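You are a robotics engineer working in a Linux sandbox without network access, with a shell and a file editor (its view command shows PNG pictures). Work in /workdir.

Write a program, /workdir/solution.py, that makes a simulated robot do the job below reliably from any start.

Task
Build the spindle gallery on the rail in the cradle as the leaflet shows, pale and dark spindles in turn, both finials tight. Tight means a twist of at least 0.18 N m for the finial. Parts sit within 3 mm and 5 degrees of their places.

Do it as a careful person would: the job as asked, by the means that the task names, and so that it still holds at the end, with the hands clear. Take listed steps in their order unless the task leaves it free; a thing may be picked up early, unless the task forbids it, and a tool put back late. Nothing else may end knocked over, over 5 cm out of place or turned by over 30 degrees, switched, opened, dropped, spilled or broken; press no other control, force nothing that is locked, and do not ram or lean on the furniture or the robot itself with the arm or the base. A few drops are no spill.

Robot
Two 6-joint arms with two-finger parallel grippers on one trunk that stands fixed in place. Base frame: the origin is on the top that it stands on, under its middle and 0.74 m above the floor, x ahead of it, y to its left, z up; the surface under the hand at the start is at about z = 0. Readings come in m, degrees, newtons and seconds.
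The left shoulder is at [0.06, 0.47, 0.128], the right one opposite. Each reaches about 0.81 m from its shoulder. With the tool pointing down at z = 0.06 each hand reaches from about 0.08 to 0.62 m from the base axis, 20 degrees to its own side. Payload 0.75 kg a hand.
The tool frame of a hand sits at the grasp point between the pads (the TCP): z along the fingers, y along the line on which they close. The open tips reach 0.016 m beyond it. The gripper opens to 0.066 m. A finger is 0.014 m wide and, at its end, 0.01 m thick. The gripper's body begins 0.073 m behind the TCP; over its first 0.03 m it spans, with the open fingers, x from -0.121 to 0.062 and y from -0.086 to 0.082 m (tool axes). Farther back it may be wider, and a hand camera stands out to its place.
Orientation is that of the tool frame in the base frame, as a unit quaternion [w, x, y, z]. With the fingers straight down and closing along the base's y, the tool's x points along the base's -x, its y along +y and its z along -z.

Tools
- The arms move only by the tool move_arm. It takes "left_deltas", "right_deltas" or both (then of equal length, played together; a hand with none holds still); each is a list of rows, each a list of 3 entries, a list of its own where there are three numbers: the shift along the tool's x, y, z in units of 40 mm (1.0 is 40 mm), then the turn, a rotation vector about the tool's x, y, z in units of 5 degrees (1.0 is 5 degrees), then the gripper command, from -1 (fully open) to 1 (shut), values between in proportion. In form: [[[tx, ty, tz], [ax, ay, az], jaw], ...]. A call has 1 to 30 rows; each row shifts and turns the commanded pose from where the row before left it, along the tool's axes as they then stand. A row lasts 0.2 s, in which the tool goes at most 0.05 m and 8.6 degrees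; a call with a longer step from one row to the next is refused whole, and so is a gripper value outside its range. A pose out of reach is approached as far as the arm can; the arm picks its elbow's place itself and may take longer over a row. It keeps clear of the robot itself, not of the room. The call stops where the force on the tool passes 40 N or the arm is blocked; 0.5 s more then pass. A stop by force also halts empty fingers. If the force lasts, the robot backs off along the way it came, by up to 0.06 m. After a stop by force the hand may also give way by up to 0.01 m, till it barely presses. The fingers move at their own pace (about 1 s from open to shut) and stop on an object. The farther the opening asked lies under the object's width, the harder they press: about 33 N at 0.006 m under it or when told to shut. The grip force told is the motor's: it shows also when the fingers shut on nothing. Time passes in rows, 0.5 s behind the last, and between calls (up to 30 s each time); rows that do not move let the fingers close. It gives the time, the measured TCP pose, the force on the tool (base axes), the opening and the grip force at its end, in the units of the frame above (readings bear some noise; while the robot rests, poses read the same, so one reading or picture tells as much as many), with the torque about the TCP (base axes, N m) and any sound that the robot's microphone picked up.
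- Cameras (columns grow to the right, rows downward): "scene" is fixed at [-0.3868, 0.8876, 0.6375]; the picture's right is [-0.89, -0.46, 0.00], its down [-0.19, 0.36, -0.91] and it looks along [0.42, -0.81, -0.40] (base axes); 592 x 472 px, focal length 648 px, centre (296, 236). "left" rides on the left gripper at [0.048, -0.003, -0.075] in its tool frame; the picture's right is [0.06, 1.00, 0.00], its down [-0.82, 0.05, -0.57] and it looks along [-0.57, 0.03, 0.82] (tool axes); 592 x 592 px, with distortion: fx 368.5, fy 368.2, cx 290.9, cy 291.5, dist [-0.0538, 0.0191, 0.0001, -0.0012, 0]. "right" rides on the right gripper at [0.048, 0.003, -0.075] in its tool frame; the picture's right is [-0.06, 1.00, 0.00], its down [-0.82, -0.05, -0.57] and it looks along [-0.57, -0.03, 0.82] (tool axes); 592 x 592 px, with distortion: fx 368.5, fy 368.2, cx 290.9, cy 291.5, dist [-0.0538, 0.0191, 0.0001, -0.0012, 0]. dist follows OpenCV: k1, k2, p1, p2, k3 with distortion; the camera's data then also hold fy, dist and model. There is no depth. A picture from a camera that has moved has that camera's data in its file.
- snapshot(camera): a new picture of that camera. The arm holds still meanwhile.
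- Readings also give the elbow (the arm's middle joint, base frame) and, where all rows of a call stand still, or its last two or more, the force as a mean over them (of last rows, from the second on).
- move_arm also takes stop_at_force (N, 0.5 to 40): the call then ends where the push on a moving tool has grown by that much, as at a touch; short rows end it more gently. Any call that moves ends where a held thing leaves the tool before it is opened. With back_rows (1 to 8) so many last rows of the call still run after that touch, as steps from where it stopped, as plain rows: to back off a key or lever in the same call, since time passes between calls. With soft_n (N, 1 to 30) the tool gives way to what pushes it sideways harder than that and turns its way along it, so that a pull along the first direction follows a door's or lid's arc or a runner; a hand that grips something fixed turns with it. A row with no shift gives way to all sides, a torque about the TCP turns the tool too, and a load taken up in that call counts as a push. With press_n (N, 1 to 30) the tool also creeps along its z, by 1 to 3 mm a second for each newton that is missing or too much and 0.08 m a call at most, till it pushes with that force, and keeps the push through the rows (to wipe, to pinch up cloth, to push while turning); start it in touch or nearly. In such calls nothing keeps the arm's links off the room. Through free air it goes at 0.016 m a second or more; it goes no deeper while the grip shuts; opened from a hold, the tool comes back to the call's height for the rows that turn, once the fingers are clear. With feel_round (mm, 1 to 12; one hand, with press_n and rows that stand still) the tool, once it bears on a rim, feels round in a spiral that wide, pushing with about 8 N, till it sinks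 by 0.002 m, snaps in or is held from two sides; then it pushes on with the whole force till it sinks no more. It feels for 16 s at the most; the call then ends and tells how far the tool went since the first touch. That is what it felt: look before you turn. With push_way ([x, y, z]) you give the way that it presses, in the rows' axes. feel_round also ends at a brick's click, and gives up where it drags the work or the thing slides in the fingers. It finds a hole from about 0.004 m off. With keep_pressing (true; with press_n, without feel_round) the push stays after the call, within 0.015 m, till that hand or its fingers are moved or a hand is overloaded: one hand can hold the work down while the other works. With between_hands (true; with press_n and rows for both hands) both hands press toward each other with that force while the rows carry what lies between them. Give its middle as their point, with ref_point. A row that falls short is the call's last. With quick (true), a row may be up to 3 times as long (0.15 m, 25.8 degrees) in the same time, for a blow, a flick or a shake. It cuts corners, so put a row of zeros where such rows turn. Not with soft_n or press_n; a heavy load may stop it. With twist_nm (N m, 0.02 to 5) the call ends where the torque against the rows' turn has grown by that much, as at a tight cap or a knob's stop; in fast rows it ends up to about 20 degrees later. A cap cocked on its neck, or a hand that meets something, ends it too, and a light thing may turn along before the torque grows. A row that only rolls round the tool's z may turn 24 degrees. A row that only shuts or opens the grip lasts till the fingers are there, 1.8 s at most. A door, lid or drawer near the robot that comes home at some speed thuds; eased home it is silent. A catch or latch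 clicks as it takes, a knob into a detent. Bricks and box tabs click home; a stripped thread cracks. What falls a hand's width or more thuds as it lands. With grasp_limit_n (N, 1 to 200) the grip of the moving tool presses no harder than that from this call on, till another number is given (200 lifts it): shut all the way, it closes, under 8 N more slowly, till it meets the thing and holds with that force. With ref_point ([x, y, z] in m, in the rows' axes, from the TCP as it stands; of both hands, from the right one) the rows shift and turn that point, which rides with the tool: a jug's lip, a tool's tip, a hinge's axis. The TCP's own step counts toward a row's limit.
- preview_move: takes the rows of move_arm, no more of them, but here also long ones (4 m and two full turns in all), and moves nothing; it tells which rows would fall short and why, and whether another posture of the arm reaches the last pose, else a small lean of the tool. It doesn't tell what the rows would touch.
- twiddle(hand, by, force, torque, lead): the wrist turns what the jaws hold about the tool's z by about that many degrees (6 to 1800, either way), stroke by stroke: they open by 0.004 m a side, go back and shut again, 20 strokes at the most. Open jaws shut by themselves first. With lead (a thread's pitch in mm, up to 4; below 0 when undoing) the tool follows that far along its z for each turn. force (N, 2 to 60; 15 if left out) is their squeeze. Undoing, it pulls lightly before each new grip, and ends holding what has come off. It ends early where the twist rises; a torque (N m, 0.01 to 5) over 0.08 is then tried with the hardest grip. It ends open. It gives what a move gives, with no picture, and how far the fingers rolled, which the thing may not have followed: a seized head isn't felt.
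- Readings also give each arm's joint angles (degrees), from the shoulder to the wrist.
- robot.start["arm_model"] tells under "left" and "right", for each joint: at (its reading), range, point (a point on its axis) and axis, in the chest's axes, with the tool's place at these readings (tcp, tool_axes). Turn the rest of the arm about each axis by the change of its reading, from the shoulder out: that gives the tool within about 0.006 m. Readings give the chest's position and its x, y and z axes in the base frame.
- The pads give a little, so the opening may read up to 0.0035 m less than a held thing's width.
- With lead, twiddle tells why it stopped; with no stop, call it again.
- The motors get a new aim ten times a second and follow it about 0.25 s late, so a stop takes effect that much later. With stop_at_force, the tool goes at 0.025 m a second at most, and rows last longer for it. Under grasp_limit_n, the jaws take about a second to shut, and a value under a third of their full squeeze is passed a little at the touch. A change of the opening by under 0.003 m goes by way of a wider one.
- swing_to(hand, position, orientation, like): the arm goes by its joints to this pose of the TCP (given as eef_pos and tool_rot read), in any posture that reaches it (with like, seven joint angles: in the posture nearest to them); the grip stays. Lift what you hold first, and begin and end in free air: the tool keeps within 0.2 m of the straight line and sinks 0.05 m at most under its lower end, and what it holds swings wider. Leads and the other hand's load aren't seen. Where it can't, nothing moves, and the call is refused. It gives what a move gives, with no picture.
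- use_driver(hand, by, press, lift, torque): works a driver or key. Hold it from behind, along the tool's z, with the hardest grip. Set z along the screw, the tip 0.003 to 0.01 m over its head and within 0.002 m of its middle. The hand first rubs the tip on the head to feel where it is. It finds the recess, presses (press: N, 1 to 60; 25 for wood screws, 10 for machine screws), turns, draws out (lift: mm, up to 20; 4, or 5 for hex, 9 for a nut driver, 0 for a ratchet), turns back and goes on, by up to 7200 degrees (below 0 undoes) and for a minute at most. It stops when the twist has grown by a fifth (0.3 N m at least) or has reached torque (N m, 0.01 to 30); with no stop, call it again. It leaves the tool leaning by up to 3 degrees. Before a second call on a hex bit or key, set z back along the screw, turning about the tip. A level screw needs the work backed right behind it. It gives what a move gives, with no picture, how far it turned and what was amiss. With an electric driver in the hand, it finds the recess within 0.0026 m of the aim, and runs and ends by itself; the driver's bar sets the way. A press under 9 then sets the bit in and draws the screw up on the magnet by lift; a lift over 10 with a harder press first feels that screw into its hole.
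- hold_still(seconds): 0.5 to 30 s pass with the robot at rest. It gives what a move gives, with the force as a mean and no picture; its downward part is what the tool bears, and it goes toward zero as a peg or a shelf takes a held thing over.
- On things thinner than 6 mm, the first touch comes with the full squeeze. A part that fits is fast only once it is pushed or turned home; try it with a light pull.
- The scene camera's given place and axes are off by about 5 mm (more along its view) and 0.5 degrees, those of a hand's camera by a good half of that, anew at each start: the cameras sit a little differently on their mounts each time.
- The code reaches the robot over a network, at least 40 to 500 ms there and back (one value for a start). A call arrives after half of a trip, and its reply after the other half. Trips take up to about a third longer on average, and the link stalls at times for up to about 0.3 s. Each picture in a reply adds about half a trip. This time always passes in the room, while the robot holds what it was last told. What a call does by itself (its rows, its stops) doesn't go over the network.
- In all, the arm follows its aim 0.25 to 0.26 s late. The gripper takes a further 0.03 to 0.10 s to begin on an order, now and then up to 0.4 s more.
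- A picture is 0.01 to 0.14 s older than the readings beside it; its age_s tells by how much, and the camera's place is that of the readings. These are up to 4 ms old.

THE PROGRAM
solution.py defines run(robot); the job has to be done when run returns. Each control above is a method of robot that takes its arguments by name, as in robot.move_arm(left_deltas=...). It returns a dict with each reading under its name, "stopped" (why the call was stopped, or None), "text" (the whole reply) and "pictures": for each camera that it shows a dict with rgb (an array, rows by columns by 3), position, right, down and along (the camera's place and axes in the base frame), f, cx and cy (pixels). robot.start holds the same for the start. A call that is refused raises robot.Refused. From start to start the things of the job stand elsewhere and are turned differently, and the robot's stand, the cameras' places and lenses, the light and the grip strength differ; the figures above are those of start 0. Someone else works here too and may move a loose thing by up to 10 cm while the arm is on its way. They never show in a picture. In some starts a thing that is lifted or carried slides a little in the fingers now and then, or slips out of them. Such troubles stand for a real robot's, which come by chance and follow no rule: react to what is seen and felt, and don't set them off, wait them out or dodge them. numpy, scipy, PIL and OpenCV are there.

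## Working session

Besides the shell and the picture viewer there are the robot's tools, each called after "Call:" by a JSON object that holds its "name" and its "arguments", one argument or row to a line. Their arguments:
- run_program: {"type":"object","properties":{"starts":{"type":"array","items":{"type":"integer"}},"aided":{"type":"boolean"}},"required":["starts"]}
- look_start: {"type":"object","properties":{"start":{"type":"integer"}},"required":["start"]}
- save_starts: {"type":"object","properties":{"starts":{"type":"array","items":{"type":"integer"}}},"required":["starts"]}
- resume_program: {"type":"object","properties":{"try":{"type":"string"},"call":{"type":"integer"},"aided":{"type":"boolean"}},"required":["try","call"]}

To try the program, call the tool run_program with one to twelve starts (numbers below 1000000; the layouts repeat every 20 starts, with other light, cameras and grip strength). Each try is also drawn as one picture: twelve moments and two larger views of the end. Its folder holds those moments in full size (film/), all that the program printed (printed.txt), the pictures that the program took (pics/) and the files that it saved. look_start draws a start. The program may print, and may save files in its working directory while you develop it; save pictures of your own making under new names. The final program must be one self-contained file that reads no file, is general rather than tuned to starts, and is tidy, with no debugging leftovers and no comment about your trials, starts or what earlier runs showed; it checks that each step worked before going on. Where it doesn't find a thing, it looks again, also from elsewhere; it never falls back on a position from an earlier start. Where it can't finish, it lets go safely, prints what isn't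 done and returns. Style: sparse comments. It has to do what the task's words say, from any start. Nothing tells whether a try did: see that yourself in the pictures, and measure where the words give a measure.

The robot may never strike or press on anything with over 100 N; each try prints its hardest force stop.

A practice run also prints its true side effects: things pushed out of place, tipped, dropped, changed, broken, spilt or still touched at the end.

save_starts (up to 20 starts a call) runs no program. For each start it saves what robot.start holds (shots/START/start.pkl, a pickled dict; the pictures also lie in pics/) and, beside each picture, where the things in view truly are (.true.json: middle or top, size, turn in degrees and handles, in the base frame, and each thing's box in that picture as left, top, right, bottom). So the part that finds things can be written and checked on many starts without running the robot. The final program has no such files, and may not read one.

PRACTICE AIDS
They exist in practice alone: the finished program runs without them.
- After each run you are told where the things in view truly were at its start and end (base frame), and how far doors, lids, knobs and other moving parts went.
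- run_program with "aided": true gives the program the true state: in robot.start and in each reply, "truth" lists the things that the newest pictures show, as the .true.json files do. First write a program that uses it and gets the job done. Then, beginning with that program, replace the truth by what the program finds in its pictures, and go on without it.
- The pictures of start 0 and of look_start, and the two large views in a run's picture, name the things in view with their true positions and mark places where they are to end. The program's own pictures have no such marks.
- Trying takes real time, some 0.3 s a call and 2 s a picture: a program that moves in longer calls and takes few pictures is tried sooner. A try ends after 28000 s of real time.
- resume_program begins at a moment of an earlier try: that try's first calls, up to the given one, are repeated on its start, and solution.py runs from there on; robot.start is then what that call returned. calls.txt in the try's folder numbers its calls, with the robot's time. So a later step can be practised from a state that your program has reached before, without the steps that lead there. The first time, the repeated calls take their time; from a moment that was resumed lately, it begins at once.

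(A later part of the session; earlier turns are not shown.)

Call:
{"name": "run_program", "arguments": {
  "starts": [60,62,66,67,74,44,48,49,50,51]
}}

```text
start 60: the program ran to its end; ended at 766 s after 523 calls; force stops 0; side effects: none; picture: runs/016_start60/film.png
truly, at the start (base frame, m): top rail middle [0.324, -0.176, 0.008], turned -102.0 degrees; pale spindle middle [0.158, 0.212, 0.047], turned -65.0 degrees; dark spindle middle [0.188, 0.147, 0.047], turned -65.0 degrees; pale spindle middle [0.173, 0.18, 0.047], turned -65.0 degrees; dark spindle middle [0.203, 0.114, 0.047], turned -65.0 degrees; pale spindle middle [0.239, 0.17, 0.047], turned -65.0 degrees; dark spindle middle [0.209, 0.236, 0.047], turned -65.0 degrees; pale spindle middle [0.224, 0.203, 0.047], turned -65.0 degrees; corner post middle [0.218, -0.329, 0.054], turned -125.0 degrees; corner post middle [0.177, -0.386, 0.054], turned -125.0 degrees; finial middle [0.057, -0.258, 0.018], turned 67.0 degrees; finial middle [0.124, -0.104, 0.018], turned -138.0 degrees; leaflet middle [0.512, -0.12, 0.133], turned -90.0 degrees; bottom rail middle [0.24, -0.088, 0.018], turned -90.0 degrees; spindle rack middle [0.206, 0.175, 0.01], turned -65.0 degrees; post rack middle [0.197, -0.357, 0.01], turned -125.0 degrees
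truly, at the end (base frame, m): top rail middle [0.241, -0.088, 0.091], turned 90.0 degrees; pale spindle middle [0.24, -0.177, 0.055], turned -122.0 degrees; dark spindle middle [0.24, -0.088, 0.055], turned -90.0 degrees; pale spindle middle [0.24, -0.118, 0.055], turned -104.0 degrees; dark spindle middle [0.24, -0.147, 0.055], turned -57.0 degrees; pale spindle middle [0.24, 0.002, 0.055], turned -90.0 degrees; dark spindle middle [0.24, -0.028, 0.055], turned -104.0 degrees; pale spindle middle [0.24, -0.058, 0.055], turned -89.0 degrees; corner post middle [0.24, 0.041, 0.062], turned -92.0 degrees; corner post middle [0.24, -0.216, 0.062], turned -92.0 degrees; finial middle [0.24, -0.216, 0.117], turned 36.0 degrees; finial middle [0.24, 0.041, 0.117], turned -178.0 degrees; post rack middle [0.196, -0.358, 0.01], turned -125.0 degrees; spindle rack middle [0.205, 0.176, 0.01], turned -66.0 degrees; leaflet middle [0.512, -0.12, 0.133], turned -90.0 degrees
! retry top rail [[-0.4, -0.7, 26.0], [-0.7, -0.6, 14.5]]
! Trouble: the rail is not where it was expected
real 1586 cpu 122 looks 191

start 62: the program ran to its end; ended at 1017 s after 541 calls; force stops 0; side effects: none; picture: runs/016_start62/film.png
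truly, at the start (base frame, m): top rail middle [0.458, -0.119, 0.008], turned -85.0 degrees; pale spindle middle [0.266, 0.274, 0.047], turned -122.0 degrees; dark spindle middle [0.228, 0.213, 0.047], turned -122.0 degrees; pale spindle middle [0.247, 0.244, 0.047], turned -122.0 degrees; dark spindle middle [0.209, 0.183, 0.047], turned -122.0 degrees; pale spindle middle [0.275, 0.183, 0.047], turned -122.0 degrees; dark spindle middle [0.314, 0.244, 0.047], turned -122.0 degrees; pale spindle middle [0.295, 0.214, 0.047], turned -122.0 degrees; corner post middle [0.406, -0.37, 0.054], turned -117.0 degrees; corner post middle [0.374, -0.432, 0.054], turned -117.0 degrees; finial middle [0.221, -0.45, 0.018], turned 32.0 degrees; finial middle [0.168, -0.274, 0.018], turned 161.0 degrees; bottom rail middle [0.34, -0.088, 0.018], turned -90.0 degrees; post rack middle [0.39, -0.401, 0.01], turned -117.0 degrees; leaflet middle [0.603, -0.117, 0.133], turned -91.0 degrees; spindle rack middle [0.261, 0.214, 0.01], turned -122.0 degrees
truly, at the end (base frame, m): top rail middle [0.34, -0.088, 0.091], turned -90.0 degrees; pale spindle middle [0.34, -0.118, 0.055], turned -75.0 degrees; dark spindle middle [0.34, -0.028, 0.055], turned -149.0 degrees; pale spindle middle [0.34, -0.058, 0.055], turned -90.0 degrees; dark spindle middle [0.34, -0.148, 0.055], turned 122.0 degrees; pale spindle middle [0.34, -0.178, 0.055], turned 91.0 degrees; dark spindle middle [0.34, -0.088, 0.055], turned -115.0 degrees; pale spindle middle [0.34, 0.002, 0.055], turned -90.0 degrees; corner post middle [0.34, -0.216, 0.062], turned -92.0 degrees; corner post middle [0.34, 0.04, 0.062], turned -2.0 degrees; finial middle [0.34, -0.216, 0.117], turned 35.0 degrees; finial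 middle [0.34, 0.04, 0.117], turned 137.0 degrees; post rack middle [0.39, -0.402, 0.01], turned -117.0 degrees; spindle rack middle [0.259, 0.215, 0.01], turned -121.0 degrees
! retry post [[-1.3, -2.1, 12.8]]
! retry pale [[1.7, 1.5, 8.4]]
! shifted 186 finial  0.81 [-0.8  0.6 -2.   0.3  0.4 -0. ]
real 1828 cpu 136 looks 198

start 66: the program ran to its end; ended at 835 s after 583 calls; force stops 0; side effects: gal finial0 is still touched; picture: runs/016_start66/film.png
truly, at the start (base frame, m): top rail middle [0.292, -0.083, 0.008], turned -106.0 degrees; pale spindle middle [0.06, 0.341, 0.047], turned -98.0 degrees; dark spindle middle [0.05, 0.269, 0.047], turned -98.0 degrees; pale spindle middle [0.055, 0.305, 0.047], turned -98.0 degrees; dark spindle middle [0.045, 0.234, 0.047], turned -98.0 degrees; pale spindle middle [0.105, 0.262, 0.047], turned -98.0 degrees; dark spindle middle [0.115, 0.333, 0.047], turned -98.0 degrees; pale spindle middle [0.11, 0.297, 0.047], turned -98.0 degrees; corner post middle [0.181, -0.276, 0.054], turned -85.0 degrees; corner post middle [0.187, -0.346, 0.054], turned -85.0 degrees; finial middle [0.02, -0.287, 0.018], turned 35.0 degrees; leaflet middle [0.462, -0.062, 0.133], turned -89.0 degrees; bottom rail middle [0.19, -0.038, 0.018], turned -90.0 degrees; post rack middle [0.184, -0.311, 0.01], turned -85.0 degrees; spindle rack middle [0.08, 0.283, 0.01], turned -98.0 degrees
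truly, at the end (base frame, m): top rail middle [0.193, -0.031, 0.105], turned -90.0 degrees; pale spindle middle [0.191, 0.055, 0.055], turned -88.0 degrees; dark spindle middle [0.19, -0.098, 0.055], turned -91.0 degrees; pale spindle middle [0.19, -0.068, 0.055], turned -88.0 degrees; dark spindle middle [0.19, 0.024, 0.055], turned -89.0 degrees; pale spindle middle [0.19, -0.128, 0.055], turned -89.0 degrees; dark spindle middle [0.19, -0.038, 0.055], turned -122.0 degrees; pale spindle middle [0.19, -0.008, 0.055], turned -76.0 degrees; corner post middle [0.191, 0.094, 0.063], turned -91.0 degrees; corner post middle [0.192, -0.166, 0.062], turned 0.0 degrees; finial middle [0.296, -0.469, 0.29], turned -79.0 degrees; finial middle [0.192, 0.1, 0.118], turned 101.0 degrees; post rack middle [0.182, -0.31, 0.01], turned -85.0 degrees; spindle rack middle [0.084, 0.285, 0.01], turned -96.0 degrees; guide disc middle [0.26, -0.768, 0.006], turned -90.0 degrees
! shifted 25 post held 0.84 [-0.4 -0.1  0.2 -0.2  3.3 -0.2]
! retry pale [[0.5, 0.1, 5.7]]
! shifted 150 finial held 0.8 [-0.2  0.   2.9 -0.2  1.3  0. ]
! Trouble: the rail is not where it was expected
! Trouble: the rail is not where it was expected
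! shifted 177 finial held 0.84 [-0.2 -0.1  0.6 -0.6  4.1 -0. ]
! shifted 178 finial held 0.8 [-0.3  0.   0.5 -1.   6.2 -0. ]
! shifted 179 finial held 0.69 [-1.7 -0.1  3.  -0.5  5.8 -0. ]
! shifted 180 finial held 0.68 [-1.8 -0.3  6.2 -0.7  4.7  0. ]
! Trouble: the rail is not where it was expected
! Trouble: there is no place to leave the finial
! Trouble: there is no place to leave the finial
! Trouble: there is no place to leave the finial
! Trouble: there is no place to leave the finial
! Trouble: there is no place to leave the finial
! Trouble: there is no place to leave the finial
Not done: finial
real 1687 cpu 129 looks 186

start 67: the program ran to its end; ended at 929 s after 691 calls; force stops 0; side effects: none; picture: runs/016_start67/film.png
truly, at the start (base frame, m): top rail middle [0.38, 0.059, 0.008], turned -93.0 degrees; pale spindle middle [0.239, 0.402, 0.047], turned -89.0 degrees; dark spindle middle [0.24, 0.33, 0.047], turned -89.0 degrees; pale spindle middle [0.239, 0.366, 0.047], turned -89.0 degrees; dark spindle middle [0.24, 0.294, 0.047], turned -89.0 degrees; pale spindle middle [0.296, 0.331, 0.047], turned -89.0 degrees; dark spindle middle [0.295, 0.403, 0.047], turned -89.0 degrees; pale spindle middle [0.295, 0.367, 0.047], turned -89.0 degrees; corner post middle [0.252, -0.218, 0.054], turned -124.0 degrees; corner post middle [0.213, -0.276, 0.054], turned -124.0 degrees; finial middle [0.274, -0.39, 0.018], turned -53.0 degrees; bottom rail middle [0.29, 0.012, 0.018], turned -90.0 degrees; leaflet middle [0.538, -0.065, 0.133], turned -85.0 degrees; spindle rack middle [0.267, 0.348, 0.01], turned -89.0 degrees; post rack middle [0.232, -0.247, 0.01], turned -124.0 degrees
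truly, at the end (base frame, m): top rail middle [0.29, 0.012, 0.091], turned -90.0 degrees; pale spindle middle [0.29, -0.078, 0.055], turned -102.0 degrees; dark spindle middle [0.29, 0.073, 0.055], turned -173.0 degrees; pale spindle middle [0.29, 0.043, 0.055], turned -59.0 degrees; dark spindle middle [0.29, 0.012, 0.055], turned -90.0 degrees; pale spindle middle [0.29, -0.017, 0.055], turned -76.0 degrees; dark spindle middle [0.29, -0.047, 0.055], turned -167.0 degrees; pale spindle middle [0.29, 0.103, 0.055], turned -74.0 degrees; corner post middle [0.29, 0.141, 0.062], turned -1.0 degrees; corner post middle [0.29, -0.116, 0.062], turned -92.0 degrees; finial middle [0.29, 0.141, 0.117], turned -32.0 degrees; finial middle [0.29, -0.116, 0.117], turned -70.0 degrees; spindle rack middle [0.264, 0.351, 0.01], turned -90.0 degrees; post rack middle [0.23, -0.248, 0.01], turned -124.0 degrees; guide disc middle [0.36, -0.718, 0.006], turned -90.0 degrees; rubber drum middle [0.36, -0.818, 0.025], turned -90.0 degrees
! retry pale [[4.8, 1.5, 9.8]]
! Trouble: stopped in row 7 (left hand): the held thing left the tool; the commanded pose is now the measured one
! retry top rail [[2.0, 2.5, 1.2], [1.9, 1.9, 5.7]]
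! retry top rail [[-2.8, -0.5, 25.7], [-2.8, -0.2, 23.6]]
! retry top rail [[6.1, 0.7, 19.4], [6.1, 0.9, 24.7]]
! retry top rail [[0.9, 0.8, 27.7], [0.9, -0.6, 31.1]]
! retry top rail [[7.6, 0.9, 19.1], [7.6, 0.4, 21.1]]
! retry top rail [[2.0, 1.9, 7.3], [1.9, 0.2, 9.5]]
real 2004 cpu 161 looks 250

start 74: the program ran to its end; ended at 1074 s after 650 calls; force stops 0; side effects: none; picture: runs/016_start74/film.png
truly, at the start (base frame, m): top rail middle [0.212, 0.306, 0.008], turned 85.0 degrees; pale spindle middle [0.055, 0.21, 0.047], turned -98.0 degrees; dark spindle middle [0.045, 0.139, 0.047], turned -98.0 degrees; pale spindle middle [0.05, 0.175, 0.047], turned -98.0 degrees; dark spindle middle [0.041, 0.103, 0.047], turned -98.0 degrees; pale spindle middle [0.101, 0.131, 0.047], turned -98.0 degrees; dark spindle middle [0.111, 0.203, 0.047], turned -98.0 degrees; pale spindle middle [0.106, 0.167, 0.047], turned -98.0 degrees; corner post middle [0.173, -0.298, 0.054], turned -93.0 degrees; corner post middle [0.17, -0.368, 0.054], turned -93.0 degrees; finial middle [0.031, -0.331, 0.018], turned 98.0 degrees; finial middle [0.367, -0.249, 0.018], turned -62.0 degrees; leaflet middle [0.456, 0.006, 0.133], turned -92.0 degrees; bottom rail middle [0.19, -0.038, 0.018], turned -90.0 degrees; spindle rack middle [0.076, 0.153, 0.01], turned -98.0 degrees; post rack middle [0.172, -0.333, 0.01], turned -93.0 degrees
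truly, at the end (base frame, m): top rail middle [0.19, -0.037, 0.091], turned 90.0 degrees; corner post middle [0.19, 0.091, 0.062], turned -92.0 degrees; corner post middle [0.19, -0.166, 0.062], turned 88.0 degrees; finial middle [0.19, -0.166, 0.117], turned 78.0 degrees; finial middle [0.19, 0.091, 0.117], turned 6.0 degrees; post rack middle [0.17, -0.334, 0.01], turned -93.0 degrees; guide disc middle [0.26, -0.768, 0.006], turned -90.0 degrees
! shifted 15 post held 0.84 [-0.4 -0.1 -8.2 -0.1  4.1 -0.1]
! shifted 25 post held 0.88 [ 0.  -0.   0.5  0.1  0.8 -0.1]
! retry pale [[4.8, -1.4, 9.9]]
! shifted 105 spindle rack  0.88 [-0.8 -0.1  0.   0.1 -0.1 -0.2]
! retry top rail [[1.5, 2.5, 3.8], [1.5, 2.1, 8.0]]
! Trouble: the finial is not where it was
real 1990 cpu 141 looks 206

start 44: the program ran to its end; ended at 719 s after 517 calls; force stops 0; side effects: none; picture: runs/016_start44/film.png
truly, at the start (base frame, m): top rail middle [0.389, -0.061, 0.008], turned -92.0 degrees; pale spindle middle [0.204, 0.305, 0.047], turned -51.0 degrees; dark spindle middle [0.249, 0.249, 0.047], turned -51.0 degrees; pale spindle middle [0.226, 0.277, 0.047], turned -51.0 degrees; dark spindle middle [0.271, 0.221, 0.047], turned -51.0 degrees; pale spindle middle [0.292, 0.284, 0.047], turned -51.0 degrees; dark spindle middle [0.247, 0.34, 0.047], turned -51.0 degrees; pale spindle middle [0.27, 0.312, 0.047], turned -51.0 degrees; finial middle [0.181, -0.166, 0.018], turned 109.0 degrees; finial middle [0.428, -0.401, 0.018], turned -25.0 degrees; bottom rail middle [0.29, -0.038, 0.018], turned -90.0 degrees; leaflet middle [0.539, -0.035, 0.133], turned -94.0 degrees; spindle rack middle [0.259, 0.28, 0.01], turned -51.0 degrees; post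 rack middle [0.218, -0.329, 0.01], turned -59.0 degrees
truly, at the end (base frame, m): top rail middle [0.29, -0.037, 0.091], turned -90.0 degrees; pale spindle middle [0.29, -0.127, 0.055], turned -103.0 degrees; dark spindle middle [0.29, 0.023, 0.055], turned -89.0 degrees; pale spindle middle [0.29, -0.067, 0.055], turned -89.0 degrees; dark spindle middle [0.29, -0.037, 0.055], turned -89.0 degrees; pale spindle middle [0.29, 0.053, 0.055], turned -149.0 degrees; dark spindle middle [0.29, -0.097, 0.055], turned -134.0 degrees; pale spindle middle [0.29, -0.007, 0.055], turned -59.0 degrees; corner post middle [0.29, -0.166, 0.062], turned -2.0 degrees; corner post middle [0.29, 0.091, 0.062], turned -1.0 degrees; finial middle [0.29, 0.091, 0.117], turned 58.0 degrees; finial middle [0.291, -0.166, 0.117], turned 30.0 degrees; post rack middle [0.217, -0.33, 0.01], turned -59.0 degrees; spindle rack middle [0.259, 0.285, 0.01], turned -52.0 degrees; guide disc middle [0.36, -0.768, 0.006], turned -90.0 degrees
! shifted 18 post held 0.9 [-0.1  0.   0.3  0.1  2.5  0. ]
! shifted 19 post  0.78 [ 0.6  0.  -1.1  0.1  0.5 -0. ]
! shifted 170 finial  0.77 [-0.1  0.6 -1.6  0.5  0.1 -0. ]
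real 1564 cpu 107 looks 180

start 48: the program ran to its end; ended at 869 s after 519 calls; force stops 0; side effects: none; picture: runs/016_start48/film.png
truly, at the start (base frame, m): top rail middle [0.375, -0.046, 0.008], turned -86.0 degrees; pale spindle middle [0.283, 0.3, 0.047], turned -88.0 degrees; dark spindle middle [0.285, 0.228, 0.047], turned -88.0 degrees; pale spindle middle [0.284, 0.264, 0.047], turned -88.0 degrees; dark spindle middle [0.286, 0.192, 0.047], turned -88.0 degrees; pale spindle middle [0.341, 0.23, 0.047], turned -88.0 degrees; dark spindle middle [0.339, 0.302, 0.047], turned -88.0 degrees; pale spindle middle [0.34, 0.266, 0.047], turned -88.0 degrees; corner post middle [0.237, -0.296, 0.054], turned -87.0 degrees; corner post middle [0.24, -0.366, 0.054], turned -87.0 degrees; finial middle [0.523, -0.223, 0.018], turned -44.0 degrees; finial middle [0.069, -0.137, 0.018], turned 175.0 degrees; spindle rack middle [0.313, 0.247, 0.01], turned -88.0 degrees; bottom rail middle [0.29, -0.038, 0.018], turned -90.0 degrees; leaflet middle [0.526, 0.069, 0.133], turned -89.0 degrees; post rack middle [0.239, -0.331, 0.01], turned -87.0 degrees
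truly, at the end (base frame, m): top rail middle [0.291, -0.039, 0.091], turned -90.0 degrees; pale spindle middle [0.29, -0.128, 0.055], turned -89.0 degrees; pale spindle middle [0.29, 0.052, 0.055], turned -150.0 degrees; corner post middle [0.291, -0.166, 0.062], turned -2.0 degrees; corner post middle [0.29, 0.09, 0.062], turned -2.0 degrees; finial middle [0.291, -0.166, 0.117], turned 86.0 degrees; finial middle [0.291, 0.09, 0.117], turned 137.0 degrees; post rack middle [0.239, -0.331, 0.01], turned -87.0 degrees; spindle rack middle [0.31, 0.251, 0.01], turned -88.0 degrees; guide disc middle [0.36, -0.768, 0.006], turned -90.0 degrees
! shifted 176 finial  0.72 [-0.2  0.8 -1.7  0.5  0.  -0. ]
real 1732 cpu 119 looks 187

start 49: the program ran to its end; ended at 790 s after 492 calls; force stops 0; side effects: none; picture: runs/016_start49/film.png
truly, at the start (base frame, m): pale spindle middle [0.323, 0.327, 0.047], turned -93.0 degrees; dark spindle middle [0.319, 0.255, 0.047], turned -93.0 degrees; pale spindle middle [0.321, 0.291, 0.047], turned -93.0 degrees; dark spindle middle [0.317, 0.219, 0.047], turned -93.0 degrees; pale spindle middle [0.375, 0.252, 0.047], turned -93.0 degrees; dark spindle middle [0.379, 0.324, 0.047], turned -93.0 degrees; pale spindle middle [0.377, 0.288, 0.047], turned -93.0 degrees; corner post middle [0.393, -0.205, 0.054], turned -87.0 degrees; corner post middle [0.397, -0.275, 0.054], turned -87.0 degrees; finial middle [0.191, -0.207, 0.018], turned 64.0 degrees; finial middle [0.192, -0.083, 0.018], turned 42.0 degrees; bottom rail middle [0.29, 0.012, 0.018], turned -90.0 degrees; leaflet middle [0.529, 0.064, 0.133], turned -86.0 degrees; post rack middle [0.395, -0.24, 0.01], turned -87.0 degrees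; spindle rack middle [0.348, 0.272, 0.01], turned -93.0 degrees
truly, at the end (base frame, m): top rail middle [0.291, 0.013, 0.091], turned 90.0 degrees; pale spindle middle [0.29, -0.077, 0.055], turned -123.0 degrees; dark spindle middle [0.29, 0.073, 0.055], turned -149.0 degrees; pale spindle middle [0.29, 0.043, 0.055], turned -59.0 degrees; dark spindle middle [0.29, 0.013, 0.055], turned -90.0 degrees; pale spindle middle [0.29, -0.017, 0.055], turned -58.0 degrees; dark spindle middle [0.29, -0.047, 0.055], turned -166.0 degrees; pale spindle middle [0.29, 0.103, 0.055], turned -89.0 degrees; corner post middle [0.29, 0.141, 0.062], turned -2.0 degrees; corner post middle [0.291, -0.116, 0.062], turned -2.0 degrees; finial middle [0.291, -0.116, 0.117], turned 48.0 degrees; finial middle [0.291, 0.141, 0.117], turned 101.0 degrees; spindle rack middle [0.347, 0.275, 0.01], turned -95.0 degrees; post rack middle [0.394, -0.238, 0.01], turned -87.0 degrees; guide disc middle [0.36, -0.718, 0.006], turned -90.0 degrees
! shifted 15 post held 0.82 [ 0.9 -0.1  0.1  0.2  3.1 -0. ]
! retry pale [[0.3, 0.3, 2.7]]
real 1622 cpu 113 looks 180

start 50: the program ran to its end; ended at 844 s after 563 calls; force stops 0; side effects: none; picture: runs/016_start50/film.png
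truly, at the start (base frame, m): top rail middle [0.444, 0.064, 0.008], turned 91.0 degrees; pale spindle middle [0.323, 0.252, 0.047], turned -85.0 degrees; dark spindle middle [0.329, 0.181, 0.047], turned -85.0 degrees; pale spindle middle [0.326, 0.217, 0.047], turned -85.0 degrees; dark spindle middle [0.332, 0.145, 0.047], turned -85.0 degrees; pale spindle middle [0.385, 0.186, 0.047], turned -85.0 degrees; dark spindle middle [0.378, 0.257, 0.047], turned -85.0 degrees; pale spindle middle [0.382, 0.222, 0.047], turned -85.0 degrees; corner post middle [0.341, -0.375, 0.054], turned -106.0 degrees; corner post middle [0.321, -0.442, 0.054], turned -106.0 degrees; finial middle [0.242, -0.081, 0.018], turned -104.0 degrees; finial middle [0.174, -0.188, 0.018], turned 144.0 degrees; bottom rail middle [0.34, -0.088, 0.018], turned -90.0 degrees; spindle rack middle [0.355, 0.201, 0.01], turned -85.0 degrees; leaflet middle [0.589, -0.114, 0.133], turned -90.0 degrees; post rack middle [0.331, -0.409, 0.01], turned -106.0 degrees
truly, at the end (base frame, m): top rail middle [0.34, -0.088, 0.091], turned 90.0 degrees; pale spindle middle [0.34, -0.177, 0.055], turned -78.0 degrees; dark spindle middle [0.34, -0.087, 0.055], turned -88.0 degrees; pale spindle middle [0.34, -0.117, 0.055], turned -77.0 degrees; dark spindle middle [0.34, -0.027, 0.055], turned -121.0 degrees; pale spindle middle [0.34, -0.057, 0.055], turned 105.0 degrees; dark spindle middle [0.34, -0.147, 0.055], turned -134.0 degrees; pale spindle middle [0.34, 0.003, 0.055], turned -89.0 degrees; corner post middle [0.34, -0.215, 0.062], turned -92.0 degrees; corner post middle [0.34, 0.041, 0.062], turned -2.0 degrees; finial middle [0.341, -0.215, 0.117], turned 155.0 degrees; finial middle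 [0.34, 0.041, 0.117], turned 92.0 degrees; post rack middle [0.328, -0.412, 0.01], turned -107.0 degrees; spindle rack middle [0.354, 0.203, 0.01], turned -84.0 degrees
! shifted 28 post held 0.84 [-0.7  0.2  0.2  0.7  2.9  0.1]
! Trouble: the finial is not where it was
! shifted 188 finial  0.73 [-0.1  0.7 -1.   0.4  0.  -0. ]
! shifted 189 finial  0.77 [-0.   0.7 -1.1  0.6  0.1 -0. ]
real 1675 cpu 128 looks 205

start 51: the program ran to its end; ended at 828 s after 412 calls; force stops 0; side effects: gal spindle6 is still touched; picture: runs/016_start51/film.png
truly, at the start (base frame, m): top rail middle [0.298, -0.012, 0.008], turned -95.0 degrees; pale spindle middle [0.048, 0.228, 0.047], turned -94.0 degrees; dark spindle middle [0.043, 0.156, 0.047], turned -94.0 degrees; pale spindle middle [0.045, 0.192, 0.047], turned -94.0 degrees; dark spindle middle [0.04, 0.12, 0.047], turned -94.0 degrees; pale spindle middle [0.099, 0.153, 0.047], turned -94.0 degrees; dark spindle middle [0.104, 0.224, 0.047], turned -94.0 degrees; pale spindle middle [0.101, 0.189, 0.047], turned -94.0 degrees; corner post middle [0.212, -0.324, 0.054], turned -119.0 degrees; corner post middle [0.178, -0.385, 0.054], turned -119.0 degrees; finial middle [0.329, -0.338, 0.018], turned -167.0 degrees; finial middle [0.002, -0.321, 0.018], turned -34.0 degrees; leaflet middle [0.442, -0.054, 0.133], turned -92.0 degrees; bottom rail middle [0.19, -0.088, 0.018], turned -90.0 degrees; post rack middle [0.195, -0.354, 0.01], turned -119.0 degrees; spindle rack middle [0.072, 0.172, 0.01], turned -94.0 degrees
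truly, at the end (base frame, m): top rail middle [0.298, -0.012, 0.008], turned -95.0 degrees; pale spindle middle [0.19, -0.097, 0.059], turned -87.0 degrees; dark spindle middle [0.042, 0.158, 0.047], turned -95.0 degrees; pale spindle middle [0.19, -0.037, 0.061], turned -95.0 degrees; dark spindle middle [0.039, 0.122, 0.047], turned -95.0 degrees; pale spindle middle [0.19, -0.157, 0.057], turned 97.0 degrees; dark spindle middle [0.104, 0.225, 0.047], turned -95.0 degrees; pale spindle middle [0.285, 0.476, 0.286], turned 6.0 degrees; corner post middle [0.19, 0.06, 0.071], turned -90.0 degrees; corner post middle [0.19, -0.195, 0.062], turned -90.0 degrees; finial middle [0.329, -0.338, 0.018], turned -167.0 degrees; finial middle [0.002, -0.321, 0.018], turned -34.0 degrees; post rack middle [0.193, -0.355, 0.01], turned -119.0 degrees
! shifted 54 pale held 0.46 [-11.7  -0.6   6.1  -0.5  -9.3   0. ]
! shifted 55 pale held 0.67 [ 8.5  0.4 -6.1  0.6  5.4 -0. ]
! retry pale [[-0.7, -0.3, 3.5]]
! retry pale [[-0.5, 0.3, 2.9]]
! retry pale [[-0.2, 0.3, 3.0]]
! retry pale [[-0.8, 0.2, 2.4]]
! retry pale [[0.0, 0.4, 2.7]]
! retry pale [[-0.0, 0.2, 2.1]]
! shifted 122 pale held 0.62 [-1.3  2.2 -2.3 -0.2  6.4  0. ]
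! Trouble: the rail is not where it was expected
! shifted 124 pale held 0.78 [ 1.7 -2.   1.4  0.  -5.3  0. ]
! shifted 130 pale held 0.8 [0.1 0.  1.4 0.1 6.3 0. ]
! retry pale [[2.7, -0.4, 13.9]]
! shifted 134 pale held 0.74 [-2.   0.1  1.9 -0.1 -1.7 -0. ]
! retry pale [[-0.4, 0.6, 4.4]]
! retry pale [[3.6, -2.4, 10.9]]
! Trouble: the rail is not where it was expected
! retry pale [[-0.5, -0.4, 9.5]]
! Trouble: the rail is not where it was expected
! Trouble: the rail is not where it was expected
! Trouble: the rail is not where it was expected
! Trouble: the rail is not where it was expected
! shifted 165 pale held 0.62 [-3.6 -0.1  4.1  0.1 -3.4 -0. ]
! Trouble: the rail is not where it was expected
! shifted 173 pale held 0.7 [-2.  -0.1  6.6  0.3  3.1 -0. ]
! retry pale [[2.2, 0.1, 19.0]]
! Trouble: the rail is not where it was expected
! shifted 176 pale held 0.54 [ 0.2  0.2 -3.3 -0.2 -2.7 -0. ]
! Trouble: the rail is not where it was expected
Not done: pale
Not done: dark
Not done: dark
Not done: dark
Not done: top rail
Not done: finial
Not done: finial
real 1624 cpu 162 looks 176
```

```bash
cd /workdir && cat b.sh && wc -l src/*.py && cat src/g_job.py
```

```text
cd /workdir; cat src/[a-z]_*.py > solution.py; [ "$1" = final ] || cat dev/dbg.py >> solution.py; python -m pyflakes solution.py 2>/dev/null; python -c "import ast;ast.parse(open('solution.py').read())"; wc -l solution.py
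   76 src/a_geom.py
   66 src/b_shapes.py
  196 src/c_view.py
  262 src/d_world.py
  164 src/e_arm.py
  199 src/f_plan.py
  449 src/g_job.py
 1412 total
# ---------------------------------------------------------------- finding things

LOOKOUTS = ((170, 140, 0), (280, 160, 0), (270, 340, 0), (80, 250, 0), (140, 260, -90), (200, 10, 0),
            (380, 280, 0), (330, 450, 0), (170, 400, -60))
CRUISE = 115


class Scout:
    """Moves the arms about, one at a time, and keeps the map up to date."""

    def __init__(self, robot):
        self.world = World()
        self.arms = {side: Arm(robot, self.world, side) for side in SHOULDER}
        self.rail, self.leaflet, self.spindle_rack, self.post_rack, self.top = (
            Thing(self.world, kind) for kind in ("rail", "leaflet", "spindle rack", "post rack", "top rail"))
        self.posts = [Thing(self.world, "post") for _ in POST_PLACES]
        self.spindles = [Thing(self.world, "spindle") for _ in SPINDLE_PLACES]
        self.finials = [Thing(self.world, "finial") for _ in range(2)]
        self.racks = {self.post_rack: POST_PLACES, self.spindle_rack: SPINDLE_PLACES}
        for (rack, places), parts in zip(self.racks.items(), (self.posts, self.spindles)):
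            for part, T in zip(parts, places):
                part.put(rack, T, IN_HOLE)
        self.views, self.busy = [], None

    def load(self, arm):
        return next((t for t in self.world.things if t.parent is arm), None)

    def travel(self, arm, goal):
        """Up, across at the lowest height that is clear, and down."""
        if self.busy not in (arm, None):
            self.park(self.busy)
        self.busy, part = arm, self.load(arm)
        hand = Crowd([(np.eye(4), hand_solids(arm.width))] + ([(part.local, SOLIDS[part.kind])] if part else []))
        room, here, routes = obstacles(self.world), arm.place, []
        least = max(T[2, 3] + max(CRUISE - apply(T, hand.points)[:, 2].min(), 0) for T in (here, goal))
        for z in np.arange(least, max(least + 1, 345), 20):
            A, B = (within_reach(arm.side, pose(z=z - T[2, 3]) @ T) for T in (here, goal))
            routes.append((min(room.gap(hand, T) for T in path(arm.side, A, B, 20)), A, B))
            if routes[-1][0] >= 15:
                break
        _, A, B = max(routes, key=lambda r: r[0])
        arm.move(*[T for T, end in ((A, here), (B, goal)) if norm(T - end) > 1], goal, step=30 if part else 40)

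    def park(self, arm):
        self.busy = None
        self.travel(arm, rest_pose(arm.side))
        self.busy = None

    def lookout(self, side, x, y, yaw=0):
        arm = self.arms[side]
        self.travel(arm, pose(x, y, 300, rz=yaw) @ DOWN)
        if arm.width < 64 and not self.load(arm):
            arm.grip(FULL_OPENING)
        view = arm.look()
        if arm.width > 64:
            self.world.calibrate(view)
        self.anchor(view)
        self.views.append(view)

    def lookouts(self, side):
        sign = 1 if side == "left" else -1
        return [(side, x, sign * y, sign * yaw) for x, y, yaw in LOOKOUTS]

    def anchor(self, view):
        self.arms[view.side].advance(view.q)
        view.camera = self.arms[view.side].camera(view)
        if self.rail.known and self.world.in_sight(view, self.rail) > 150:
            self.world.observe(view, self.rail, least=0.7)

    def locate(self, thing):
        """Searches the pictures at hand for a thing and checks what it finds against its outline."""
        height, patches, z = PATTERNS[thing.kind]
        turns = {"leaflet": 360, "finial": 1}.get(thing.kind, 180)
        for score, T in self.world.search(self.views, height, patches, turns=turns):
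            if score < 0.5:
                break
            if turns == 180 and T[:2, 0] @ thing.last[:2, 0] < 0:
                T = T @ pose(rz=180)
            last = thing.last
            thing.put(None, T @ pose(z=z), ON_TABLE)
            if thing.kind == "leaflet":
                return True
            for view in sorted(self.views, key=lambda v: -self.world.in_sight(v, thing))[:2]:
                self.arms[view.side].advance(view.q)
                if (self.world.observe(view, thing, least=0.6, widest=10) or 0) >= 0.6:
                    return True
            thing.lose()
            thing.last = last
        return False

    def find(self, thing):
        """Looks from one place after another, those near where the thing was last seen first."""
        near = thing.last[:2, 3]
        spots = self.lookouts("left") + self.lookouts("right")
        spots.sort(key=lambda spot: norm(near - (spot[1] + 40, spot[2])))
        for spot in spots:
            self.lookout(*spot)
            if self.locate(thing):
                return
        raise Trouble(f"the {thing.kind} is nowhere to be seen")

    def survey(self):
        for arm in self.arms.values():
            arm.move(pose(z=max(290 - arm.place[2, 3], 5)) @ arm.place)
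        self.park(self.arms["left"])
        for side in ("right", "left"):
            for spot in self.lookouts(side)[3::-1]:
                self.lookout(*spot)
        self.chart()

    def chart(self):
        if not (self.rail.known or self.locate(self.rail)):
            self.find(self.rail)
        for view in sorted(self.views, key=lambda v: -self.world.in_sight(v, self.rail)):
            self.anchor(view)
        for thing in (self.leaflet, *self.racks, self.top, *self.finials):
            if not (thing.known or self.locate(thing)):
                self.find(thing)

    def sort_spindles(self):
        """Tells the rack's places apart: three dark spindles, four pale ones and an empty hole."""
        rack, tones = self.spindle_rack, [[] for _ in self.spindles]
        arm = self.arms["left" if rack.place[1, 3] > 0 else "right"]
        for dx, dy in ((-20, 0), (10, 40), (10, -40), (-50, 0)):
            self.travel(arm, pose(rack.place[0, 3] + dx, rack.place[1, 3] + dy, 250) @ DOWN)
            view = arm.look()
            self.see(view, rack)
            to_camera = inv(view.camera)
            order = sorted(range(len(self.spindles)), key=lambda i: -norm((to_camera @ self.spindles[i].place)[:3, 3]))
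            bodies = moved(to_camera @ rack.place, SHAPES[rack.kind][1:2])
            for i in order:
                bodies += moved(to_camera @ self.spindles[i].place, [("hole", [lathe((3, -28))]), ("pale", SPINDLE[:3])])
            hidden = [(None, pieces) for _, pieces in moved(inv(arm.mount), finger_bodies(view.width))]
            light = np.log(view.image + 10).mean(-1)
            labels = view.paint(bodies + hidden)[0]
            wood = np.median(light[labels == 1])
            for k, i in enumerate(order):
                hole = view.paint(bodies[:2 * k + 2] + [(None, [])] + bodies[2 * k + 3:] + hidden)[0] == 2 * k + 2
                body = labels == 2 * k + 3
                if hole.sum() > 12 and body.sum() > 60:
                    tones[i].append((np.median(light[body]) - wood, np.median(light[hole]) - wood))
            if all(tones):
                body, hole = np.array([np.mean(t, 0) for t in tones]).T
                order = np.argsort(body)
                rest = order[3:][np.argsort(hole[order[3:]])]
                if body[order[3]] - body[order[2]] > 0.2 and hole[rest[1]] - hole[rest[0]] > 0.15:
                    for i, spindle in enumerate(self.spindles):
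                        spindle.kind = "dark" if i in order[:3] else "pale"
                    self.spindles.pop(rest[0]).lose()
                    return
        raise Trouble("the spindles cannot be told apart")

    def see(self, view, thing, least=0.5):
        """Brings the place of a thing on the table up to date."""
        if thing is self.rail:
            for doubt in (0, 1):
                self.arms[view.side].bias.loosen(doubt * np.array([0.3, 0.5, 0.5, 1.5, 1.5, 1.5]))
                share = self.world.observe(view, thing, least=0.55)
                if share is None or share >= 0.55:
                    return
            raise Trouble("the rail is not where it was expected")
        else:
            thing.loosen((1.5, 1.5, 0, 0, 0, 0.7))
            share = self.world.follow(view, thing, (10, 10, 0.2, 0.15, 0.15, 6))
            if (share or 0) < least:
                thing.lose()
                raise Trouble(f"the {thing.kind} is not where it was")


# ---------------------------------------------------------------- the job

# For each part: the points that have to find their holes, and how far they sink from there to the seat.
FEET = {"post": ([(0, 0, -49)], 14), "pale": ([(0, 0, -38)], 10), "dark": ([(0, 0, -38)], 10),
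        "top rail": ([(-POST_X, 0, -8), (POST_X, 0, -8)], 27), "finial": ([(0, 0, -18)], 11)}
NUDGES = ((0, 0), (0, 0), (1.5, 0), (-1.5, 0), (0, 1.2), (0, -1.2), (3, 0), (-3, 0))
SLIDES = [pose(x, 0, z, ry=tilt) for x, z, tilt in ((0, -7, 0), (0, 7, 0), (0, 0, 9), (0, 0, -9), (6, 0, 0), (-6, 0, 0),
                                                    (0, -14, 0), (0, 0, 20), (0, 0, -20))]
FINIAL_Z, STROKE = 117, 150


def misfit(part, berth):
    """How far the part's feet are from their places in a berth: x, y and z for each."""
    feet = FEET[part.kind][0]
    return apply(inv(berth_place(berth)) @ part.place, feet) - feet


class Job(Scout):
    def __init__(self, robot):
        super().__init__(robot)
        self.steps, self.done, self.aim, self.shunned = [], [], None, []

    def penalty(self, side, T):
        """What speaks against a pose of the tool: the robot's own body, or trouble that came there before."""
        offs = [unpose(inv(S) @ T) for other, S in self.shunned if other == side]
        return 4 * sum(norm(off[:3]) < 15 and norm(off[3:]) < 12 for off in offs) if self.arms[side].can_reach(T) else np.inf

    def list_steps(self):
        """The leaflet's order; within each step, the seats that are hardest to reach come first."""
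        rightward = 1 if self.rail.place[1, 0] < 0 else -1
        rows = (("post", (-POST_X, POST_X), 62), ("pale", (90, 30, -30, -90), 55), ("dark", (60, 0, -60), 55),
                ("top rail", (0,), 91), ("finial", (-POST_X, POST_X), FINIAL_Z))
        self.steps = [(kind, Berth(self.rail, pose(rightward * x, 0, z))) for kind, xs, z in rows for x in xs]

    def occupant(self, berth):
        place = berth_place(berth)[:3, 3]
        return next((t for t in self.world.things if t.parent is berth.holder and t.known
                     and norm(t.place[:3, 3] - place) < 14), None)

    def stopovers(self, planner, part):
        if part.kind not in COLUMNS:
            return planner.table_berths(part, pose(z=PATTERNS[part.kind][2], rz=90))
        rack = self.post_rack if part.kind == "post" else self.spindle_rack
        berths = [seat for kind, seat in self.steps[len(self.done) + 1:] if kind == part.kind]
        return [b for b in berths + [Berth(rack, T) for T in self.racks[rack]] if not self.occupant(b)]

    def pick(self, route):
        arm, part, G = self.arms[route.side], route.part, route.grasp
        support, opening, self.aim = part.parent or part, GRIPS[part.kind][1], (arm.side, route.begin @ G)
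        part.put(part.parent, part.local @ inv(part.place) @ route.begin,
                 IN_HOLE if part.parent else (3, 3, 0.2, 0.15, 0.15, 1))
        self.travel(arm, pose(z=max(145 - (part.place @ G)[2, 3], 60)) @ part.place @ G)
        arm.grip(opening)
        self.see(arm.look(), support, 0.55)
        for height in (35, 12, 0, 10, 0, 10, 0):
            arm.move(pose(z=height) @ part.place @ G, step=15)
            self.see(arm.look(), support, 0.4)
            off = unpose(inv(part.place @ G) @ arm.place)
            if height == 0 and norm(off[:2]) < 2 and abs(off[2]) < 2.5:
                break
        if norm(off[:3]) > 5:
            raise Trouble(f"the hand does not get to the {part.kind}")
        self.close_on(arm, part)
        local = inv(arm.place) @ part.place
        local[1, 3] = 0
        part.put(arm, local, (1.5, 1, 1.5, 3, 3, 2 if GRIPS[part.kind][3] > 15 else 0.1))
        arm.move(pose(z=16) @ arm.place, step=8)
        arm.move(pose(z=35) @ arm.place, step=15)
        self.check_hold(arm, part)

    def close_on(self, arm, part, force=200):
        arm.grip(0, grasp_limit_n=force)
        if abs(arm.width + 1.2 - GRIPS[part.kind][0]) > 2.8:
            raise Trouble(f"the fingers missed the {part.kind}")

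    def check_hold(self, arm, part):
        """Takes a picture and measures in it how the part lies in the fingers."""
        view = arm.look()
        if arm.empty:
            raise Trouble(f"the {part.kind} has slipped out")
        part.loosen((0.2, 0.05, 0.2, 0.1, 0.4, 0.05))
        self.world.follow(view, part, (2.5, 0.5, 3, 0.7, 4, 0.5), SLIDES)
        return view

    def sight(self, arm, part, berth):
        view = self.check_hold(arm, part)
        self.see(view, berth.holder, 0.3)
        return misfit(part, berth)

    def insert(self, arm, part, berth):
        """Lines the held part up over its holes and pushes it home; a finial only as far as its thread."""
        depth, home = FEET[part.kind][1], 8 if part.kind == "finial" else 2

        def tool(x, y, height):
            return berth_place(berth) @ pose(x, y, height) @ inv(part.local)

        self.aim = arm.side, tool(0, 0, 0)
        self.travel(arm, tool(0, 0, depth + 22))
        for attempt, nudge in enumerate(NUDGES):
            self.sight(arm, part, berth)
            if part is self.top:  # it hides the gallery from straight above
                for y in (35, -35):
                    arm.move(tool(0, y, depth + 18), step=15)
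                    self.sight(arm, part, berth)
            for height in (10, 5, 4, 4, 4):
                arm.move(tool(*nudge, depth + height), step=10)
                off = self.sight(arm, part, berth)
                print("  hover", off.round(1).tolist())
                if height < 10 and norm(off[:, :2] - nudge, axis=1).max() < 0.9:
                    break
            for height, limit in ((depth - 7, depth - 3.5), (-4, home))[part is not self.top:]:
                for _ in range(3):  # the joints' friction can end a guarded move early
                    arrived = arm.move(tool(*nudge, height), step=1.5, stop_at_force=14)
                    off = self.sight(arm, part, berth)
                    print("  pushed", off.round(1).tolist(), arrived)
                    if arrived or off[:, 2].max() < limit - 0.7 or abs(off[:, 2].max() - depth) < 2:
                        break
                if off[:, 2].max() > limit or norm(off[:, :2], axis=1).max() > 4:
                    break
            else:
                return
            print("! retry", part.kind, off.round(1).tolist())
            arm.move(pose(z=depth + 18 - off[:, 2].mean()) @ arm.place, step=8)
        raise Trouble(f"the {part.kind} does not go into its seat")

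    def set_down(self, arm, part, berth):
        def tool(height):
            return pose(z=height) @ berth.local @ inv(part.local)

        self.travel(arm, tool(40))
        self.anchor(self.check_hold(arm, part))
        arm.move(tool(12), step=10)
        arm.move(tool(-8), step=1.5, stop_at_force=12)

    def deliver(self, arm, part, berths):
        """Takes the held part to the first of the berths that its grasp allows, and leaves it there."""
        planner = Planner(self.world, self.penalty)
        options = (planner.leave(arm.side, part, inv(part.local), b) for b in berths + self.stopovers(planner, part))
        berth = next((b for cost, b in options if cost < np.inf), None)
        if berth is None:
            raise Trouble(f"there is no place to leave the {part.kind}")
        if berth.holder is None:
            self.set_down(arm, part, berth)
            arm.grip(GRIPS[part.kind][0] + 14)
            part.put(None, pose(*(part.place - berth.local)[:2, 3]) @ berth.local, (3, 3, 0.2, 0.15, 0.15, 1))
            arm.move(pose(z=40) @ arm.place, step=15)
            self.see(arm.look(), part)
        elif part.kind == "finial":
            self.insert(arm, part, berth)
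            arm.roll(STROKE - arm.q[5], twist_nm=0.08, grasp_limit_n=15, press_n=5)
            part.put(self.rail, berth.local @ pose(z=5), (0.2, 0.2, 1.5, 0.2, 0.2, 0.1))
        else:
            self.insert(arm, part, berth)
            arm.grip(GRIPS[part.kind][0] + 10)
            part.put(*berth, IN_HOLE)
            arm.move(pose(z=30) @ arm.place, step=15)
            self.confirm(arm, part)

    def confirm(self, arm, part):
        """Measures how a part that was let go stands in its holes."""
        view = arm.look()
        self.see(view, part.parent, 0.3)
        part.loosen((0.2, 0.2, 1.5, 0.2, 0.3, 0.1))
        share = self.world.follow(view, part, (0.4, 0.4, 5, 0.4, 1, 0.2))
        print("  confirm", part.kind, share, part.value.round(1))

    def regrip(self, arm, finial, force):
        """Opens, winds the wrist back and takes the finial afresh. Gives the finial's height over its seat."""
        arm.grip(38)
        arm.roll(-STROKE - arm.q[5])
        for tries_left in (2, 1, 0):
            view = arm.look()
            self.see(view, self.rail)
            finial.loosen((0.1, 0.1, 1, 0, 0, 0))
            if (self.world.follow(view, finial, (0.5, 0.5, 4, 0.5, 0.5, 0.1)) or 0) < 0.3:
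                raise Trouble("the finial is not on its stud")
            goal = pose(*finial.place[:3, 3], rz=heading(arm.place @ DOWN)) @ grasp("finial")
            off = unpose(inv(goal) @ arm.place)
            print("  finial at", round(finial.local[2, 3] - FINIAL_Z, 2), "hand off", off.round(1))
            if norm(off[:2]) < 1.8 and abs(off[2]) < 2.5 or not tries_left:
                break
            arm.move(pose(z=10) @ goal, step=10)
            arm.move(goal, step=10)
        self.close_on(arm, finial, force)
        return finial.local[2, 3] - FINIAL_Z

    def screw(self, finial):
        """Runs a finial down its stud with a light grip, then tightens it with the full one."""
        arm = self.arms[min(SHOULDER, key=lambda side: stretch(side, finial.place @ DOWN))]
        arm = self.busy if self.busy and norm(self.busy.place[:3, 3] - finial.place[:3, 3]) < 25 else arm
        if norm(arm.place[:3, 3] - finial.place[:3, 3]) > 25:
            goal = pose(*finial.place[:3, 3]) @ grasp("finial")
            self.travel(arm, pose(z=45) @ goal)
            arm.grip(48)
            for height in (15, 0):
                self.see(arm.look(), self.rail)
                arm.move(pose(z=height) @ pose(*finial.place[:3, 3]) @ grasp("finial"), step=15)
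        snug, twist = False, 0.27
        for _ in range(20):
            height = self.regrip(arm, finial, 200 if snug else 15)
            if not (snug and height < 1.5):
                feed = {"press_n": 5} if height > 4 else {"sink": 0.8}
                snug = not arm.roll(STROKE - arm.q[5], twist_nm=0.08, grasp_limit_n=15, **feed)
            elif arm.roll(140, step=5, twist_nm=twist):
                twist = 0.22
            else:
                print("  tight", arm.reply[arm.side + "_ft_torque"], arm.q[5].round(1), arm.reply["stopped"][:150])
                arm.move(pose(z=-4) @ arm.place, step=1.5, stop_at_force=12)
                arm.grip(48)
                arm.move(pose(z=45) @ arm.place, step=15)
                return
        raise Trouble("the finial does not come tight")

    def advance(self):
        """Does the next thing that the state of the work calls for."""
        if not self.steps:
            self.survey()
            return self.list_steps()
        if len(self.spindles) == len(SPINDLE_PLACES) and self.spindle_rack.known:
            return self.sort_spindles()
        kind, seat = self.steps[len(self.done)]
        if self.busy and self.load(self.busy):
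            return self.deliver(self.busy, self.load(self.busy), [seat])
        for thing in (*self.racks, self.top, *self.finials):
            if not thing.known:
                self.views = []
                return self.find(thing)
        part = self.occupant(seat)
        if part and kind == "finial":
            self.screw(part)
            return self.done.append(part)
        if part and part.local[2, 3] - seat.local[2, 3] < 2.2:
            return self.done.append(part)
        planner = Planner(self.world, self.penalty)
        parts = [part] if part else [t for t in self.world.things if t.kind == kind and t.known and t not in self.done]
        route = planner.plan(parts, seat, lambda part: self.stopovers(planner, part))
        if not route:
            raise Trouble(f"there is no way to bring the {kind} to its seat")
        print(kind, route.side, round(route.cost, 1), "lean", round(180 - lean(route.grasp)), route.berth.local[:3, 3])
        self.pick(route)
        self.deliver(self.arms[route.side], route.part, [route.berth, seat])

    def back_off(self):
        """Lifts the hand out of the work, and notes it if a part has left the fingers."""
        arm = self.busy
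        if self.aim:
            self.shunned.append(self.aim)
        if arm:
            part = self.load(arm)
            if part and arm.empty:
                part.lose()
            if not self.load(arm):
                arm.grip(arm.width + 10)
            arm.move(pose(z=np.clip(200 - arm.place[2, 3], 10, 70)) @ arm.place, step=15)
            if self.rail.known:
                x, y = self.rail.place[:2, 3]
                self.lookout(arm.side, x - 30, y + np.sign(SHOULDER[arm.side][1]) * 110)

    def work(self):
        troubled, troubles = False, 0
        for _ in range(80):
            try:
                if troubled:
                    self.back_off()
                troubled, self.aim = False, None
                self.advance()
            except Trouble as trouble:
                print("! Trouble:", trouble)
                troubled, troubles = True, troubles + 1
            if troubles > 8 or self.steps and len(self.done) == len(self.steps):
                break


def run(robot):
    job = Job(robot)
    job.work()
    if job.busy:
        job.park(job.busy)
    for kind, _ in job.steps[len(job.done):]:
        print("Not done:", kind)
```

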